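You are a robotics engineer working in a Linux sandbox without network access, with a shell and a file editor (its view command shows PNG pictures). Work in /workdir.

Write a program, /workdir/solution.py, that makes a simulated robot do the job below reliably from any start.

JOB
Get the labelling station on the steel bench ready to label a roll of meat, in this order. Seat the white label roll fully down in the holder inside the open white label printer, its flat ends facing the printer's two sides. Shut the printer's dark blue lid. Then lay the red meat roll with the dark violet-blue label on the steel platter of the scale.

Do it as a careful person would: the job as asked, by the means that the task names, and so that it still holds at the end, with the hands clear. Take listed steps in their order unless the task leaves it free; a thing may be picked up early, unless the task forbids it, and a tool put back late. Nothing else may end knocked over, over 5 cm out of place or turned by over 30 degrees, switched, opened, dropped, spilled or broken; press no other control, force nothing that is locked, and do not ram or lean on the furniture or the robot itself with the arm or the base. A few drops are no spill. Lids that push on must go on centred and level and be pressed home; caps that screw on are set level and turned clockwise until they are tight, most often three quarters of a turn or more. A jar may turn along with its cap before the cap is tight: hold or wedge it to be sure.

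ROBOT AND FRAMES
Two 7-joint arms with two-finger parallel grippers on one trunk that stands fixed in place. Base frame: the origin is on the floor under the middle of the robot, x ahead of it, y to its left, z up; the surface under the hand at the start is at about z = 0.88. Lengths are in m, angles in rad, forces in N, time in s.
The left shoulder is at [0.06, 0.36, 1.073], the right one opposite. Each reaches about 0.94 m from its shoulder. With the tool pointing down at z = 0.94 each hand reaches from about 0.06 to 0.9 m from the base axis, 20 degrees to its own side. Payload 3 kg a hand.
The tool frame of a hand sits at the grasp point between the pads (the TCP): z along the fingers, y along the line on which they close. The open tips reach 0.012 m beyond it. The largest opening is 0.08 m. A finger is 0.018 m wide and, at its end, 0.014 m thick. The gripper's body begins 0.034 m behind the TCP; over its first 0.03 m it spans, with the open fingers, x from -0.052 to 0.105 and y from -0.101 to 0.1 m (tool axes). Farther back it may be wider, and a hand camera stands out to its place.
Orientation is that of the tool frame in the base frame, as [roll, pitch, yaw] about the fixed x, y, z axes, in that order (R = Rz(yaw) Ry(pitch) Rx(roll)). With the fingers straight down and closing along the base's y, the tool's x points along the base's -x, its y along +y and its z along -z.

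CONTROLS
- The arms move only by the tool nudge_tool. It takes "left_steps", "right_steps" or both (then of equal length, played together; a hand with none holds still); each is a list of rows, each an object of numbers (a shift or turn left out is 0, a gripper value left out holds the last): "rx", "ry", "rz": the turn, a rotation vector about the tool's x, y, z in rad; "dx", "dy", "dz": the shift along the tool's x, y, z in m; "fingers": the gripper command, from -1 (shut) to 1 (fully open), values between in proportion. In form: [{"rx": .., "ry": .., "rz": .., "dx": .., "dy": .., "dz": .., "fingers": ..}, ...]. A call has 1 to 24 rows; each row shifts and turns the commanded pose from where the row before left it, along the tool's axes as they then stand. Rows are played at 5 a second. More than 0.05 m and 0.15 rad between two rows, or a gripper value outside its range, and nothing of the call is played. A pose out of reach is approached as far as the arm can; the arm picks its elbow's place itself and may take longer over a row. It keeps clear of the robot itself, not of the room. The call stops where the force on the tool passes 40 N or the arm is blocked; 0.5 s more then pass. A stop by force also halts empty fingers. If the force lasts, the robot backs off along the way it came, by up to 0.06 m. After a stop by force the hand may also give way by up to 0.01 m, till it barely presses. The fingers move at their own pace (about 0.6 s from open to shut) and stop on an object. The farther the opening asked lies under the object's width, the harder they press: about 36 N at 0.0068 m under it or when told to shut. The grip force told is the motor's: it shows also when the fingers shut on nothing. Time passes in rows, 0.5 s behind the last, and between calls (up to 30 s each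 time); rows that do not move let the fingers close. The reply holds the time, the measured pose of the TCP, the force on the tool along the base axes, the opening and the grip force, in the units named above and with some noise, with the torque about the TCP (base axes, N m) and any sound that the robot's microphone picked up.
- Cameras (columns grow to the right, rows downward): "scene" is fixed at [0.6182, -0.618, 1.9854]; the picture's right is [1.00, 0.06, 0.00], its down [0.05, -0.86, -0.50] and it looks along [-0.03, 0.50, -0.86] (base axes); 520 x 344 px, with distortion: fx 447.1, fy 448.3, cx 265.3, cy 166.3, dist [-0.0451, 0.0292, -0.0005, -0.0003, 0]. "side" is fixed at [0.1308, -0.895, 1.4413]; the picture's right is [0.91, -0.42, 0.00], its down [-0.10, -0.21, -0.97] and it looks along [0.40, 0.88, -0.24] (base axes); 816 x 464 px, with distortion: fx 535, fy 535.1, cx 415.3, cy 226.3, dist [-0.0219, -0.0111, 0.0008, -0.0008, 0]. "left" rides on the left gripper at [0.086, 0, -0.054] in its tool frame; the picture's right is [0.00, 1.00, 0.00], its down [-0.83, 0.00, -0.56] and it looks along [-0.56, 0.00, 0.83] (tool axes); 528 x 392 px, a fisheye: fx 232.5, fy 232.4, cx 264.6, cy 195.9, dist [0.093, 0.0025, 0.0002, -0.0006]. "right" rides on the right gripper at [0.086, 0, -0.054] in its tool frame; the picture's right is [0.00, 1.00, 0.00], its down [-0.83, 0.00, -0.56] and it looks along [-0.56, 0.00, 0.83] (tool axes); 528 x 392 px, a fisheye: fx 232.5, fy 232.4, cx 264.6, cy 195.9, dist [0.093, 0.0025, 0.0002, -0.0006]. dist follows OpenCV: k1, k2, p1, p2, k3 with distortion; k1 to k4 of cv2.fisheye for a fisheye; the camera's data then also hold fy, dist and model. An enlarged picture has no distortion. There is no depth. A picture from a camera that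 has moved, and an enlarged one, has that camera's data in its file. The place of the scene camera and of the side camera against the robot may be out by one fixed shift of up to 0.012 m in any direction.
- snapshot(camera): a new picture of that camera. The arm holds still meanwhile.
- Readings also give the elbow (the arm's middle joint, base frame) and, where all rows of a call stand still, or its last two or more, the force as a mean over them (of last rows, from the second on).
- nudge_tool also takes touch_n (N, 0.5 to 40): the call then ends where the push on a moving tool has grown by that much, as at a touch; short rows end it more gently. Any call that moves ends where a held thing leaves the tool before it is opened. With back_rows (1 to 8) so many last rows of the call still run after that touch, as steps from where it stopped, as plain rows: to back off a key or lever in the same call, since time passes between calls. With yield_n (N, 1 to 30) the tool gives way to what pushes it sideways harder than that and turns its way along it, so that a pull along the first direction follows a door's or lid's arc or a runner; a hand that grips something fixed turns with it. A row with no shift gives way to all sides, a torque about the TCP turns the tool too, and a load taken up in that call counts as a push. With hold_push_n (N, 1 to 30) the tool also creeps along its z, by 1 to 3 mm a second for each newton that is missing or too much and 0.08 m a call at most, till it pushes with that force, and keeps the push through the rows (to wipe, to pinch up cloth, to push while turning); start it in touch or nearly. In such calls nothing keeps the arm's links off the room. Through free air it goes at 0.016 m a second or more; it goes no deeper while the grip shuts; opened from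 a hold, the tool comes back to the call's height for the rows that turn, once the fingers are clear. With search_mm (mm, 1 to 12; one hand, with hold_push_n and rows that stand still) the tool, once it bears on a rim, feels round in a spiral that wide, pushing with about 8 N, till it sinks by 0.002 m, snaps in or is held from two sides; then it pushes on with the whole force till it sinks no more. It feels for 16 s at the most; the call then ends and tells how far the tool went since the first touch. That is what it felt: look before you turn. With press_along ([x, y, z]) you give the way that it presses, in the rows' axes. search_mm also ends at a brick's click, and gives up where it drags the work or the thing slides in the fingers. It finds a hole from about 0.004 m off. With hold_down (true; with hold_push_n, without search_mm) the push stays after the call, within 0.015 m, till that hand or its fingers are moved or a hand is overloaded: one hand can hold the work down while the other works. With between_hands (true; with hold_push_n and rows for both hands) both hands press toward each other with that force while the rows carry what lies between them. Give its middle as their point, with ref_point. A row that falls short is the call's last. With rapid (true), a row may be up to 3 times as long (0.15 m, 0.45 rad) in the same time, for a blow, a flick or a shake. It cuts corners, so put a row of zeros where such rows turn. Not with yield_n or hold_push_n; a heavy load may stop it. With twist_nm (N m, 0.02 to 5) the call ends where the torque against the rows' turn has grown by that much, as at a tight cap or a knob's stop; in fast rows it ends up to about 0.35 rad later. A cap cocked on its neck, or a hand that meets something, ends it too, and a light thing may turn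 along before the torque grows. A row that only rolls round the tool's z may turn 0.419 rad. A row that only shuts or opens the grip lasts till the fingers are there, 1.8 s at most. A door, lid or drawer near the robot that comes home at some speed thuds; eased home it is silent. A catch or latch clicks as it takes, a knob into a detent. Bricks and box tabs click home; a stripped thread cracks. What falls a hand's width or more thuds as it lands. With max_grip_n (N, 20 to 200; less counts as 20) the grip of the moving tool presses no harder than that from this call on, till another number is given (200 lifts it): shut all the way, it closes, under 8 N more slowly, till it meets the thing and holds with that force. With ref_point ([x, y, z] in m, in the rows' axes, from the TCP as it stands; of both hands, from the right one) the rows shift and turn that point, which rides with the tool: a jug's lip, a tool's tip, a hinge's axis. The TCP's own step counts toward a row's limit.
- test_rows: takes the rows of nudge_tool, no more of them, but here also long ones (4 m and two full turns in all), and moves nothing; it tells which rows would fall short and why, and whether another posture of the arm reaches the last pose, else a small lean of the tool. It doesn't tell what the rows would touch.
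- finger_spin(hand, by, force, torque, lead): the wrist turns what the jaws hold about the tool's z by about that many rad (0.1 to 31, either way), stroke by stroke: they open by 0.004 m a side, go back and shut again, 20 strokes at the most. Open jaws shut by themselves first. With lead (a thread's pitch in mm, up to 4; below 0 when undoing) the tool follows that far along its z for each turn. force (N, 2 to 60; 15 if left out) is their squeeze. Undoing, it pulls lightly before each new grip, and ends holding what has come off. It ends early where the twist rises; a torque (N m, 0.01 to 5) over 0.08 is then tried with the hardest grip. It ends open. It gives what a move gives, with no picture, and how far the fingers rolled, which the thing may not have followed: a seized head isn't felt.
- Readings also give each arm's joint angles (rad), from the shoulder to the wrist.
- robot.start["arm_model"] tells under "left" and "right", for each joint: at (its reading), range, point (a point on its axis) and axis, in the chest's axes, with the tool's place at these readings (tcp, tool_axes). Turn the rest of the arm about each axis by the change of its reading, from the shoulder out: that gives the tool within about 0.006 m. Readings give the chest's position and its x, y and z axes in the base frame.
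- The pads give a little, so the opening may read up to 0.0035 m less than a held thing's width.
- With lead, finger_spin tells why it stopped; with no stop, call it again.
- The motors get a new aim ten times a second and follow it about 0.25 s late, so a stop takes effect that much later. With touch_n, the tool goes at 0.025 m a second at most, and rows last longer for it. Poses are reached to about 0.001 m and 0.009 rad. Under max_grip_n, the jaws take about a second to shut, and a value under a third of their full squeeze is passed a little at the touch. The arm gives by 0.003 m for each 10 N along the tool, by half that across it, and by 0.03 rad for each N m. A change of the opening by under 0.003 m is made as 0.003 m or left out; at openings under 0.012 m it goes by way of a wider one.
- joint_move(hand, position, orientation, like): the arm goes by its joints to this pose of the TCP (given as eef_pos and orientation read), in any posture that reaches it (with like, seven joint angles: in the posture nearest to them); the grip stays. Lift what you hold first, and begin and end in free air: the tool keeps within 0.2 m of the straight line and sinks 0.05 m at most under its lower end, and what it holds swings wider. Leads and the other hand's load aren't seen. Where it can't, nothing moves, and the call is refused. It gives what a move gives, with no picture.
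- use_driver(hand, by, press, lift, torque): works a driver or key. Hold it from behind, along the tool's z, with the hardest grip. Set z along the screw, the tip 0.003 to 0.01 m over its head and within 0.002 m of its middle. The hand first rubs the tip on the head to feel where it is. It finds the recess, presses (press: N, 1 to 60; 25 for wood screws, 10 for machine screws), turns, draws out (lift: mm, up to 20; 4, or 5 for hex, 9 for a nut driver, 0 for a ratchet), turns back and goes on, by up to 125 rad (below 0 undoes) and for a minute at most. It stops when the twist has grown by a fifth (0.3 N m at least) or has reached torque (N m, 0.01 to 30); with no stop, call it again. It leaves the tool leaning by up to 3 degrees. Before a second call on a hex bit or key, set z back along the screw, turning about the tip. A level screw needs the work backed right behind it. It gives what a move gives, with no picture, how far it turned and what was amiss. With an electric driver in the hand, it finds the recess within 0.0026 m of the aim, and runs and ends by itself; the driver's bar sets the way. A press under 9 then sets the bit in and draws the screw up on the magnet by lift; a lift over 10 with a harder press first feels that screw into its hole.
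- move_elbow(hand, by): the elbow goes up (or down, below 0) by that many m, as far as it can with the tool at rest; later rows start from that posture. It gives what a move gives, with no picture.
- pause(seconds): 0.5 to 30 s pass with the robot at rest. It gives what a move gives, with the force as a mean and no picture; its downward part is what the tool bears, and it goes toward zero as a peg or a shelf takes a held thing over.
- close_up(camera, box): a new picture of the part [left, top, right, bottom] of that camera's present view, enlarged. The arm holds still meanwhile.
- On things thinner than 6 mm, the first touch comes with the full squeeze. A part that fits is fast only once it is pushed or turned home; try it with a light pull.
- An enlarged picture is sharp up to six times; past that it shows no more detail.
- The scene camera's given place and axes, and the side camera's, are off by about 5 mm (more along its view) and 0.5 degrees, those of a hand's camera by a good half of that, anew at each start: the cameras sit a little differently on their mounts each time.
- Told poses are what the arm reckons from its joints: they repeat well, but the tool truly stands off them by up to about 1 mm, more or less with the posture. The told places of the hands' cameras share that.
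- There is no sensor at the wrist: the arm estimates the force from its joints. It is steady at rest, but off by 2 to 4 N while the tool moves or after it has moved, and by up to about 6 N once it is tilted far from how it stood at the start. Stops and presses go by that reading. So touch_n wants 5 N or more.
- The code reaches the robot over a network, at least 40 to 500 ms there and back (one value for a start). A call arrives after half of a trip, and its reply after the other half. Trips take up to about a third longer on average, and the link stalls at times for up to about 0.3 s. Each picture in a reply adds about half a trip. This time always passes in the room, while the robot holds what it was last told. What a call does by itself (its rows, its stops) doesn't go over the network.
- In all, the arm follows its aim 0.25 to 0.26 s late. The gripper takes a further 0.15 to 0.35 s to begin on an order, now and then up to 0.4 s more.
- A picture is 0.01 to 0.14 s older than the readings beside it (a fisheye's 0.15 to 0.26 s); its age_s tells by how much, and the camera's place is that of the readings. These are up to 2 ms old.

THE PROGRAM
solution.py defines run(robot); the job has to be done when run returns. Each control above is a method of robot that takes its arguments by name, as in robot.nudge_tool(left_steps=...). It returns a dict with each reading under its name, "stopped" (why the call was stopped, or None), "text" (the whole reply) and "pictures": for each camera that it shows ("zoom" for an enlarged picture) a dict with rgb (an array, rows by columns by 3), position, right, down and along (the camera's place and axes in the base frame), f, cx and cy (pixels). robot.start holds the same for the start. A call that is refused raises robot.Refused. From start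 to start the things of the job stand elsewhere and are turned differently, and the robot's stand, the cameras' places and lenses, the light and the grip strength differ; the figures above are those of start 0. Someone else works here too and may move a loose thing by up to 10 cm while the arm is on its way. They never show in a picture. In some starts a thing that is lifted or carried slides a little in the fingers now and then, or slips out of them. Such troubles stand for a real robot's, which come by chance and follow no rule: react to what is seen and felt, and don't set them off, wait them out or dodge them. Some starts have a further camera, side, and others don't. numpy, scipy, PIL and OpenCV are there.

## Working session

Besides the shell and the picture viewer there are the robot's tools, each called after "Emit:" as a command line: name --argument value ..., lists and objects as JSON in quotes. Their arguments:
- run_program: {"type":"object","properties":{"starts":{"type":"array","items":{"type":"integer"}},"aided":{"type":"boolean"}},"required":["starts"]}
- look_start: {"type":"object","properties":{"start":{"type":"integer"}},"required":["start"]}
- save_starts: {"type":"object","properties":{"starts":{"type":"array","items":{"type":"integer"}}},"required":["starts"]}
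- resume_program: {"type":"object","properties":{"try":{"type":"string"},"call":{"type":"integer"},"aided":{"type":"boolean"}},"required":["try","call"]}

Start 0 reads:
clock: 0.0
left_eef_pos: [0.4072, 0.0529, 1.3708]
left_orientation: [3.142, 0.0, -3.141]
left_contact_force: [0.0, 0.0, 0.0]
left_torque: [0.0, 0.0, 0.0]
left_width: 0.0801
left_gripper_force: 0.0
left_joint angles: [0.611, -0.176, 0.096, 1.484, 0.017, 1.834, 0.71]
left_elbow: [0.0759, 0.339, 1.3989]
right_eef_pos: [0.4152, -0.3584, 1.4348]
right_orientation: [-3.141, 0.0, 3.142]
right_contact_force: [0.0, 0.0, 0.0]
right_torque: [0.0, 0.0, 0.0]
right_width: 0.0801
right_gripper_force: 0.1
right_joint angles: [0.098, -0.379, -0.059, 1.487, -0.024, 2.033, 0.031]
right_elbow: [0.0211, -0.3689, 1.3969]
chest position: [0.0, -0.0, 1.073]
chest axes: [[1.0, 0.0, 0.0], [0.0, 1.0, 0.0], [0.0, 0.0, 1.0]]
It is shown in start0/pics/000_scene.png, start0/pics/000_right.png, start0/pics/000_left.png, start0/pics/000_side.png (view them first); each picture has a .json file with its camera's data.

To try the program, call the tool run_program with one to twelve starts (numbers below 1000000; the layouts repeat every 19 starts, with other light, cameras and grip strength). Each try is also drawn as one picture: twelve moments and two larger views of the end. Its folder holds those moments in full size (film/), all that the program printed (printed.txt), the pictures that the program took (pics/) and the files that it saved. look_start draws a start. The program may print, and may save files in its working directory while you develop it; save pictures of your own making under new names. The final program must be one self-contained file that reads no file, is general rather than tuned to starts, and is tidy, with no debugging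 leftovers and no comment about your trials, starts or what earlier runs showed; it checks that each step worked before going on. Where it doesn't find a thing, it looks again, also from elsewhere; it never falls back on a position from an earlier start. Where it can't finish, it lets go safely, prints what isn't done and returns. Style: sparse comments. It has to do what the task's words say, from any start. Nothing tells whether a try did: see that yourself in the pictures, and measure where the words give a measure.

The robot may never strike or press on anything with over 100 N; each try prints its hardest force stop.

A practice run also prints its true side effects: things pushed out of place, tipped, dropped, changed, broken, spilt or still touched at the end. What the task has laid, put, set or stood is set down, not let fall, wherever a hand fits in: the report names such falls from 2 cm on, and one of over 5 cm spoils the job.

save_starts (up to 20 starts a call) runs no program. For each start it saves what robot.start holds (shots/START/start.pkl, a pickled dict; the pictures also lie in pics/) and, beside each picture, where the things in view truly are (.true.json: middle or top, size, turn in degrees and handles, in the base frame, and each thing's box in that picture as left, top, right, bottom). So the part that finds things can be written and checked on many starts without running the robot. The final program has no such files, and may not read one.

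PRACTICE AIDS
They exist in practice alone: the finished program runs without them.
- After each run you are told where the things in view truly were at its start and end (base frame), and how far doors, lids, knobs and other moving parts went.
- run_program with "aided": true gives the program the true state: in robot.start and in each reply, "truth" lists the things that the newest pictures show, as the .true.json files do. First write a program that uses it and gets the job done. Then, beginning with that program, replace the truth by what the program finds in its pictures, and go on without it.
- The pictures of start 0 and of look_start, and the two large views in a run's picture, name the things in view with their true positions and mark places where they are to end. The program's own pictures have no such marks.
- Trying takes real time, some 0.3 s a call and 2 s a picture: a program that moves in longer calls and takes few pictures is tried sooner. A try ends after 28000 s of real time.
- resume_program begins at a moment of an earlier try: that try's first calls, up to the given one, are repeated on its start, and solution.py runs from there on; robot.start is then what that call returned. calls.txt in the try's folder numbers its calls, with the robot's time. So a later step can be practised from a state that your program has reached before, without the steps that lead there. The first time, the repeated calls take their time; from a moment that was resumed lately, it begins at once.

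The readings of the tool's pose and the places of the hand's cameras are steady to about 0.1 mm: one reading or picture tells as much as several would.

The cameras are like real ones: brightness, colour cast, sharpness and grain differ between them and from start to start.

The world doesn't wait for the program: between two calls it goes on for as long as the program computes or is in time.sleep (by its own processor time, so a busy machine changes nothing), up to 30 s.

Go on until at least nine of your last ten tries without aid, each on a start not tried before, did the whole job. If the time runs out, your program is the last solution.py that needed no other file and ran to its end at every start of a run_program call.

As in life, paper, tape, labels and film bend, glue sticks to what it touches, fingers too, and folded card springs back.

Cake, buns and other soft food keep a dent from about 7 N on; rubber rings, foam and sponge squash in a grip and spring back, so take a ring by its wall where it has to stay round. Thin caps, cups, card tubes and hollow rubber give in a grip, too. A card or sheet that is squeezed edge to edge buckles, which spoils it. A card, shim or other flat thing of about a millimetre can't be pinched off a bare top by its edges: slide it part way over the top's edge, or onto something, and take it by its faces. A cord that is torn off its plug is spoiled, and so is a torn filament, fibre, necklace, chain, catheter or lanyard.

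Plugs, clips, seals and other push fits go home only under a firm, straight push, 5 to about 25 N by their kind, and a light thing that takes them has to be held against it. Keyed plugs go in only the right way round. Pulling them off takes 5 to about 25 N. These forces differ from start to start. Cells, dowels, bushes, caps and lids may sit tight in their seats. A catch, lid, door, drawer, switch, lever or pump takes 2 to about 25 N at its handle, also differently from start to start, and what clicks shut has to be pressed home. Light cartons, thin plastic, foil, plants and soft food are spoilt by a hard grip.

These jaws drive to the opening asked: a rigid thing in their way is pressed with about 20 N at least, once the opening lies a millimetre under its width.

```bash
cd /workdir; ls -laR . | head -50; for f in start0/pics/*.json; do echo $f; cat $f; echo; done; nproc; free -g; python3 -c "import numpy, scipy, cv2, PIL; print(numpy.__version__, scipy.__version__, cv2.__version__, PIL.__version__)"; pip list 2>/dev/null
```

```text
.:
total 16
drwxr-xr-x  4 agent agent 4096 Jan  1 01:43 .
drwxr-xr-x 22 root  root  4096 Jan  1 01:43 ..
drwxr-xr-x  2 agent agent 4096 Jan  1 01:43 pics
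drwxr-xr-x  3 agent agent 4096 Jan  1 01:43 start0

./pics:
total 8
drwxr-xr-x 2 agent agent 4096 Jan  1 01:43 .
drwxr-xr-x 4 agent agent 4096 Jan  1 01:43 ..

./start0:
total 12
drwxr-xr-x 3 agent agent 4096 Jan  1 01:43 .
drwxr-xr-x 4 agent agent 4096 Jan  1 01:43 ..
drwxr-xr-x 2 agent agent 4096 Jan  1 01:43 pics

./start0/pics:
total 1428
drwxr-xr-x 2 agent agent   4096 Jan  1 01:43 .
drwxr-xr-x 3 agent agent   4096 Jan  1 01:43 ..
-rw-r--r-- 1 agent agent    268 Jan  1  1970 000_left.json
-rw-r--r-- 1 agent agent 252150 Jan  1  1970 000_left.png
-rw-r--r-- 1 agent agent    273 Jan  1  1970 000_right.json
-rw-r--r-- 1 agent agent 285434 Jan  1  1970 000_right.png
-rw-r--r-- 1 agent agent    276 Jan  1  1970 000_scene.json
-rw-r--r-- 1 agent agent 285192 Jan  1  1970 000_scene.png
-rw-r--r-- 1 agent agent    278 Jan  1  1970 000_side.json
-rw-r--r-- 1 agent agent 609396 Jan  1  1970 000_side.png
start0/pics/000_left.json
{"position": [0.3197, 0.053, 1.4256], "right": [0.0005, 1.0, -0.0006], "down": [0.8269, -0.0, 0.5623], "along": [0.5623, -0.0008, -0.8269], "f": 232.5, "cx": 264.6, "cy": 195.9, "fy": 232.4, "dist": [0.093, 0.0025, 0.0002, -0.0006], "model": "fisheye", "age_s": 0.196}
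start0/pics/000_right.json
{"position": [0.3295, -0.3579, 1.4893], "right": [-0.0001, 1.0, -0.0007], "down": [0.8275, 0.0005, 0.5616], "along": [0.5616, -0.0006, -0.8275], "f": 232.5, "cx": 264.6, "cy": 195.9, "fy": 232.4, "dist": [0.093, 0.0025, 0.0002, -0.0006], "model": "fisheye", "age_s": 0.187}
start0/pics/000_scene.json
{"position": [0.6182, -0.618, 1.9854], "right": [0.9985, 0.0552, 0.0], "down": [0.0477, -0.8631, -0.5027], "along": [-0.0277, 0.502, -0.8644], "f": 447.1, "cx": 265.3, "cy": 166.3, "fy": 448.3, "dist": [-0.0451, 0.0292, -0.0005, -0.0003, 0], "model": "radial", "age_s": 0.054}
start0/pics/000_side.json
{"position": [0.1308, -0.895, 1.4413], "right": [0.9091, -0.4165, 0.0], "down": [-0.0983, -0.2146, -0.9717], "along": [0.4047, 0.8834, -0.2361], "f": 535.0, "cx": 415.3, "cy": 226.3, "fy": 535.1, "dist": [-0.0219, -0.0111, 0.0008, -0.0008, 0], "model": "radial", "age_s": 0.062}
2
               total        used        free      shared  buff/cache   available
Mem:               3           0           3           0           0           3
Swap:              0           0           0
2.3.5 1.16.1 4.12.0 12.3.0
```

View /workdir/start0/pics/000_scene.png

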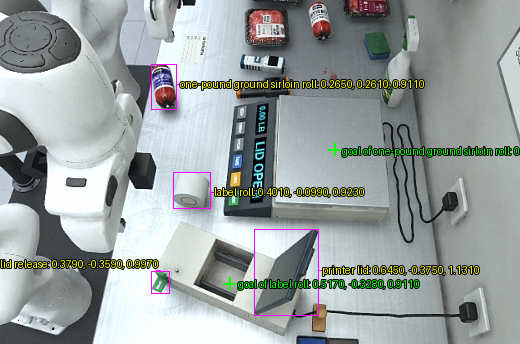

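View /workdir/start0/pics/000_right.png

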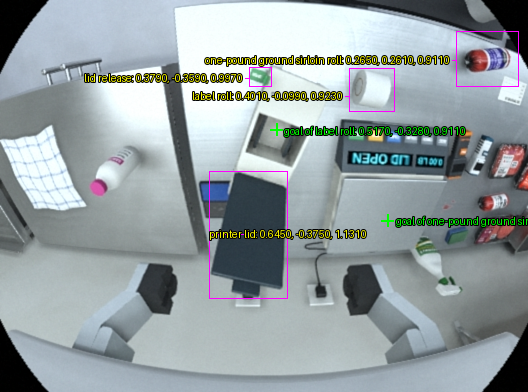

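View /workdir/start0/pics/000_left.png

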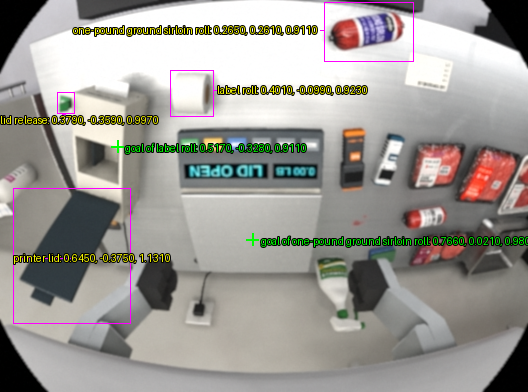

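View /workdir/start0/pics/000_side.png

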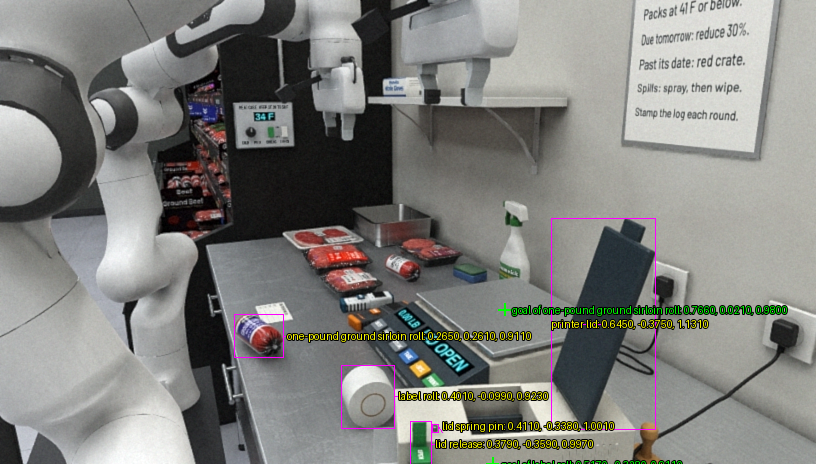

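Emit:
save_starts --starts '[0,1,2,3,4,5,6,7,8,9,10,11,12,13,14,15,16,17,18]'

```text
shots/0: start.pkl, pics/000_scene.true.json, pics/000_right.true.json, pics/000_left.true.json, pics/000_side.true.json
shots/1: start.pkl, pics/000_scene.true.json, pics/000_right.true.json, pics/000_left.true.json, pics/000_side.true.json
shots/2: start.pkl, pics/000_scene.true.json, pics/000_right.true.json, pics/000_left.true.json, pics/000_side.true.json
shots/3: start.pkl, pics/000_scene.true.json, pics/000_right.true.json, pics/000_left.true.json, pics/000_side.true.json
shots/4: start.pkl, pics/000_scene.true.json, pics/000_right.true.json, pics/000_left.true.json, pics/000_side.true.json
shots/5: start.pkl, pics/000_scene.true.json, pics/000_right.true.json, pics/000_left.true.json, pics/000_side.true.json
shots/6: start.pkl, pics/000_scene.true.json, pics/000_right.true.json, pics/000_left.true.json, pics/000_side.true.json
shots/7: start.pkl, pics/000_scene.true.json, pics/000_right.true.json, pics/000_left.true.json, pics/000_side.true.json
shots/8: start.pkl, pics/000_scene.true.json, pics/000_right.true.json, pics/000_left.true.json, pics/000_side.true.json
shots/9: start.pkl, pics/000_scene.true.json, pics/000_right.true.json, pics/000_left.true.json, pics/000_side.true.json
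shots/10: start.pkl, pics/000_scene.true.json, pics/000_right.true.json, pics/000_left.true.json, pics/000_side.true.json
shots/11: start.pkl, pics/000_scene.true.json, pics/000_right.true.json, pics/000_left.true.json, pics/000_side.true.json
shots/12: start.pkl, pics/000_scene.true.json, pics/000_right.true.json, pics/000_left.true.json, pics/000_side.true.json
shots/13: start.pkl, pics/000_scene.true.json, pics/000_right.true.json, pics/000_left.true.json, pics/000_side.true.json
shots/14: start.pkl, pics/000_scene.true.json, pics/000_right.true.json, pics/000_left.true.json, pics/000_side.true.json
shots/15: start.pkl, pics/000_scene.true.json, pics/000_right.true.json, pics/000_left.true.json, pics/000_side.true.json
shots/16: start.pkl, pics/000_scene.true.json, pics/000_right.true.json, pics/000_left.true.json, pics/000_side.true.json
shots/17: start.pkl, pics/000_scene.true.json, pics/000_right.true.json, pics/000_left.true.json, pics/000_side.true.json
shots/18: start.pkl, pics/000_scene.true.json, pics/000_right.true.json, pics/000_left.true.json, pics/000_side.true.json
```

```bash
cd /workdir; ls -R shots/0 shots/1; for f in shots/0/pics/*.true.json; do echo $f; cat $f; echo; done; python3 -c "
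import pickle
d=pickle.load(open('shots/0/start.pkl','rb'))
for k,v in d.items():
    if k=='pictures':
        for c,p in v.items(): print(c,{a:(b if a!='rgb' else b.shape) for a,b in p.items()})
    else: print(k,repr(v))
"
```

```text
shots/0:
pics
start.pkl

shots/0/pics:
000_left.json
000_left.png
000_left.true.json
000_right.json
000_right.png
000_right.true.json
000_scene.json
000_scene.png
000_scene.true.json
000_side.json
000_side.png
000_side.true.json

shots/1:
pics
start.pkl

shots/1/pics:
000_left.json
000_left.png
000_left.true.json
000_right.json
000_right.png
000_right.true.json
000_scene.json
000_scene.png
000_scene.true.json
000_side.json
000_side.png
000_side.true.json
shots/0/pics/000_left.true.json
{"time_s": 0.0, "things": [{"name": "label roll", "centre": [0.401, -0.099, 0.923], "size": [0.062, 0.085, 0.085], "yaw": 84.0, "tilt": 0, "foot_top_z": [0.88, 0.965], "box": [170, 70, 213, 116]}, {"name": "label bay", "top": [0.517, -0.328, 0.911], "size": [0.068, 0.096], "yaw": -110.0}, {"name": "printer lid", "centre": [0.645, -0.375, 1.131], "handles": [[0.68, -0.387, 1.26]], "moves": "turns", "axis": [0.34, 0.94, 0.0], "pivot": [0.614, -0.364, 1.007], "now": 105.0, "shut_open": [0.0, 105.0], "box": [13, 188, 130, 323]}, {"name": "one-pound ground sirloin roll", "centre": [0.265, 0.261, 0.911], "size": [0.166, 0.063, 0.062], "yaw": -73.0, "tilt": 0, "foot_top_z": [0.88, 0.941], "box": [324, 2, 413, 61]}, {"name": "scale platter", "top": [0.766, 0.021, 0.98], "size": [0.33, 0.28], "yaw": -90.0}, {"name": "lid spring pin", "centre": [0.411, -0.338, 1.001], "moves": "slides", "axis": [0.0, 0.0, 1.0], "now": 0.007, "shut_open": [-0.001, 0.007]}, {"name": "lid release", "centre": [0.379, -0.359, 0.997], "handles": [[0.374, -0.374, 0.996]], "moves": "turns",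 "axis": [0.94, -0.34, 0.0], "pivot": [0.382, -0.352, 0.964], "now": -0.0, "shut_open": [0.0, 14.0], "box": [57, 92, 74, 113]}]}
shots/0/pics/000_right.true.json
{"time_s": 0.0, "things": [{"name": "label roll", "centre": [0.401, -0.099, 0.923], "size": [0.062, 0.085, 0.085], "yaw": 84.0, "tilt": 0, "foot_top_z": [0.88, 0.965], "box": [349, 68, 394, 111]}, {"name": "label bay", "top": [0.517, -0.328, 0.911], "size": [0.068, 0.096], "yaw": -110.0}, {"name": "printer lid", "centre": [0.645, -0.375, 1.131], "handles": [[0.68, -0.387, 1.26]], "moves": "turns", "axis": [0.34, 0.94, 0.0], "pivot": [0.614, -0.364, 1.007], "now": 105.0, "shut_open": [0.0, 105.0], "box": [209, 171, 287, 298]}, {"name": "one-pound ground sirloin roll", "centre": [0.265, 0.261, 0.911], "size": [0.166, 0.063, 0.062], "yaw": -73.0, "tilt": 0, "foot_top_z": [0.88, 0.941], "box": [456, 31, 518, 86]}, {"name": "scale platter", "top": [0.766, 0.021, 0.98], "size": [0.33, 0.28], "yaw": -90.0}, {"name": "lid spring pin", "centre": [0.411, -0.338, 1.001], "moves": "slides", "axis": [0.0, 0.0, 1.0], "now": 0.007, "shut_open": [-0.001, 0.007]}, {"name": "lid release", "centre": [0.379, -0.359, 0.997], "handles": [[0.374, -0.374, 0.996]], "moves": "turns", "axis": [0.94, -0.34, 0.0], "pivot": [0.382, -0.352, 0.964], "now": -0.0, "shut_open": [0.0, 14.0], "box": [249, 67, 271, 86]}]}
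shots/0/pics/000_scene.true.json
{"time_s": 0.0, "things": [{"name": "label roll", "centre": [0.401, -0.099, 0.923], "size": [0.062, 0.085, 0.085], "yaw": 84.0, "tilt": 0, "foot_top_z": [0.88, 0.965], "box": [173, 172, 210, 208]}, {"name": "label bay", "top": [0.517, -0.328, 0.911], "size": [0.068, 0.096], "yaw": -110.0}, {"name": "printer lid", "centre": [0.645, -0.375, 1.131], "handles": [[0.68, -0.387, 1.26]], "moves": "turns", "axis": [0.34, 0.94, 0.0], "pivot": [0.614, -0.364, 1.007], "now": 105.0, "shut_open": [0.0, 105.0], "box": [254, 229, 318, 315]}, {"name": "one-pound ground sirloin roll", "centre": [0.265, 0.261, 0.911], "size": [0.166, 0.063, 0.062], "yaw": -73.0, "tilt": 0, "foot_top_z": [0.88, 0.941], "box": [151, 64, 176, 109]}, {"name": "scale platter", "top": [0.766, 0.021, 0.98], "size": [0.33, 0.28], "yaw": -90.0}, {"name": "lid spring pin", "centre": [0.411, -0.338, 1.001], "moves": "slides", "axis": [0.0, 0.0, 1.0], "now": 0.007, "shut_open": [-0.001, 0.007]}, {"name": "lid release", "centre": [0.379, -0.359, 0.997], "handles": [[0.374, -0.374, 0.996]], "moves": "turns", "axis": [0.94, -0.34, 0.0], "pivot": [0.382, -0.352, 0.964], "now": -0.0, "shut_open": [0.0, 14.0], "box": [151, 271, 169, 293]}]}
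shots/0/pics/000_side.true.json
{"time_s": 0.0, "things": [{"name": "label roll", "centre": [0.401, -0.099, 0.923], "size": [0.062, 0.085, 0.085], "yaw": 84.0, "tilt": 0, "foot_top_z": [0.88, 0.965], "box": [341, 365, 394, 428]}, {"name": "label bay", "top": [0.517, -0.328, 0.911], "size": [0.068, 0.096], "yaw": -110.0}, {"name": "printer lid", "centre": [0.645, -0.375, 1.131], "handles": [[0.68, -0.387, 1.26]], "moves": "turns", "axis": [0.34, 0.94, 0.0], "pivot": [0.614, -0.364, 1.007], "now": 105.0, "shut_open": [0.0, 105.0], "box": [551, 218, 655, 429]}, {"name": "one-pound ground sirloin roll", "centre": [0.265, 0.261, 0.911], "size": [0.166, 0.063, 0.062], "yaw": -73.0, "tilt": 0, "foot_top_z": [0.88, 0.941], "box": [234, 314, 283, 357]}, {"name": "scale platter", "top": [0.766, 0.021, 0.98], "size": [0.33, 0.28], "yaw": -90.0}, {"name": "lid spring pin", "centre": [0.411, -0.338, 1.001], "moves": "slides", "axis": [0.0, 0.0, 1.0], "now": 0.007, "shut_open": [-0.001, 0.007], "box": [432, 424, 438, 432]}, {"name": "lid release", "centre": [0.379, -0.359, 0.997], "handles": [[0.374, -0.374, 0.996]], "moves": "turns", "axis": [0.94, -0.34, 0.0], "pivot": [0.382, -0.352, 0.964], "now": -0.0, "shut_open": [0.0, 14.0], "box": [410, 421, 431, 471]}]}
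stopped None
text 'clock: 0.0\nleft_eef_pos: [0.4072, 0.0529, 1.3708]\nleft_orientation: [3.142, 0.0, -3.141]\nleft_contact_force: [0.0, 0.0, 0.0]\nleft_torque: [0.0, 0.0, 0.0]\nleft_width: 0.0801\nleft_gripper_force: 0.0\nleft_joint angles: [0.611, -0.176, 0.096, 1.484, 0.017, 1.834, 0.71]\nleft_elbow: [0.0759, 0.339, 1.3989]\nright_eef_pos: [0.4152, -0.3584, 1.4348]\nright_orientation: [-3.141, 0.0, 3.142]\nright_contact_force: [0.0, 0.0, 0.0]\nright_torque: [0.0, 0.0, 0.0]\nright_width: 0.0801\nright_gripper_force: 0.1\nright_joint angles: [0.098, -0.379, -0.059, 1.487, -0.024, 2.033, 0.031]\nright_elbow: [0.0211, -0.3689, 1.3969]\nchest position: [0.0, -0.0, 1.073]\nchest axes: [[1.0, 0.0, 0.0], [0.0, 1.0, 0.0], [0.0, 0.0, 1.0]]'
clock 0.0
left_eef_pos [0.4072, 0.0529, 1.3708]
left_orientation [3.142, 0.0, -3.141]
left_contact_force [0.0, 0.0, 0.0]
left_torque [0.0, 0.0, 0.0]
left_width 0.0801
left_gripper_force 0.0
left_joint angles [0.611, -0.176, 0.096, 1.484, 0.017, 1.834, 0.71]
left_elbow [0.0759, 0.339, 1.3989]
right_eef_pos [0.4152, -0.3584, 1.4348]
right_orientation [-3.141, 0.0, 3.142]
right_contact_force [0.0, 0.0, 0.0]
right_torque [0.0, 0.0, 0.0]
right_width 0.0801
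right_gripper_force 0.1
right_joint angles [0.098, -0.379, -0.059, 1.487, -0.024, 2.033, 0.031]
right_elbow [0.0211, -0.3689, 1.3969]
chest position [0.0, -0.0, 1.073]
chest axes [[1.0, 0.0, 0.0], [0.0, 1.0, 0.0], [0.0, 0.0, 1.0]]
scene {'position': array([ 0.6182, -0.618 ,  1.9854]), 'right': array([0.9985, 0.0552, 0.    ]), 'down': array([ 0.0477, -0.8631, -0.5027]), 'along': array([-0.0277,  0.502 , -0.8644]), 'f': 447.1, 'cx': 265.3, 'cy': 166.3, 'fy': 448.3, 'dist': array([-0.0451,  0.0292, -0.0005, -0.0003,  0.    ]), 'model': 'radial', 'age_s': 0.054, 'rgb': (344, 520, 3)}
right {'position': array([ 0.3295, -0.3579,  1.4893]), 'right': array([-1.e-04,  1.e+00, -7.e-04]), 'down': array([8.275e-01, 5.000e-04, 5.616e-01]), 'along': array([ 5.616e-01, -6.000e-04, -8.275e-01]), 'f': 232.5, 'cx': 264.6, 'cy': 195.9, 'fy': 232.4, 'dist': array([ 0.093 ,  0.0025,  0.0002, -0.0006]), 'model': 'fisheye', 'age_s': 0.187, 'rgb': (392, 528, 3)}
left {'position': array([0.3197, 0.053 , 1.4256]), 'right': array([ 5.e-04,  1.e+00, -6.e-04]), 'down': array([ 0.8269, -0.    ,  0.5623]), 'along': array([ 5.623e-01, -8.000e-04, -8.269e-01]), 'f': 232.5, 'cx': 264.6, 'cy': 195.9, 'fy': 232.4, 'dist': array([ 0.093 ,  0.0025,  0.0002, -0.0006]), 'model': 'fisheye', 'age_s': 0.196, 'rgb': (392, 528, 3)}
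side {'position': array([ 0.1308, -0.895 ,  1.4413]), 'right': array([ 0.9091, -0.4165,  0.    ]), 'down': array([-0.0983, -0.2146, -0.9717]), 'along': array([ 0.4047,  0.8834, -0.2361]), 'f': 535.0, 'cx': 415.3, 'cy': 226.3, 'fy': 535.1, 'dist': array([-0.0219, -0.0111,  0.0008, -0.0008,  0.    ]), 'model': 'radial', 'age_s': 0.062, 'rgb': (464, 816, 3)}
arm_model {'left': {'at': [0.61156, -0.17663, 0.09547, 1.4837, 0.01745, 1.83347, 0.70965], 'range': [[-2.86234, 2.86234], [-1.72788, 1.72788], [-2.86234, 2.86234], [0.10472, 3.03687], [-2.86234, 2.86234], [-0.57596, 3.12414], [-3.64774, 2.07694]], 'point': [[0.06, 0.36, 0.0], [0.06, 0.36, 0.0], [0.0145, 0.3919, 0.3111], [0.0762, 0.339, 0.3255], [0.3402, 0.1102, 0.505], [0.3402, 0.1102, 0.505], [0.407, 0.0528, 0.398]], 'axis': [[0.0, 0.0, -1.0], [0.5741, 0.8188, 0.0], [0.1439, -0.1009, -0.9844], [0.6483, 0.7612, 0.0167], [-0.7323, 0.6294, -0.2599], [0.6518, 0.7584, 0.0], [-0.0001, 0.0002, 1.0]], 'slides': [False, False, False, False, False, False, False], 'tcp': [0.407, 0.0528, 0.298], 'tool_axes': [[-1.0, 0.0003, -0.0001], [0.0003, 1.0, -0.0002], [0.0001, -0.0002, -1.0]]}, 'right': {'at': [0.09826, -0.37804, -0.05986, 1.48667, -0.02461, 2.03296, 0.03159], 'range': [[-2.86234, 2.86234], [-1.72788, 1.72788], [-2.86234, 2.86234], [0.10472, 3.03687], [-2.86234, 2.86234], [-0.57596, 3.12414], [-3.64774, 2.07694]], 'point': [[0.06, -0.36, 0.0], [0.06, -0.36, 0.0], [-0.0561, -0.3714, 0.2937], [0.0206, -0.3688, 0.3241], [0.3276, -0.3612, 0.5689], [0.3276, -0.3612, 0.5689], [0.4155, -0.3584, 0.4618]], 'axis': [[0.0, 0.0, 1.0], [-0.0982, 0.9952, 0.0], [-0.3673, -0.0362, 0.9294], [-0.0426, 0.9988, 0.0221], [0.895, 0.0284, 0.4452], [-0.0317, 0.9995, 0.0001], [-0.0008, 0.0001, -1.0]], 'slides': [False, False, False, False, False, False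, False], 'tcp': [0.4154, -0.3584, 0.3618], 'tool_axes': [[-1.0, -0.0001, 0.0008], [-0.0001, 1.0, 0.0001], [-0.0008, 0.0001, -1.0]]}}
```

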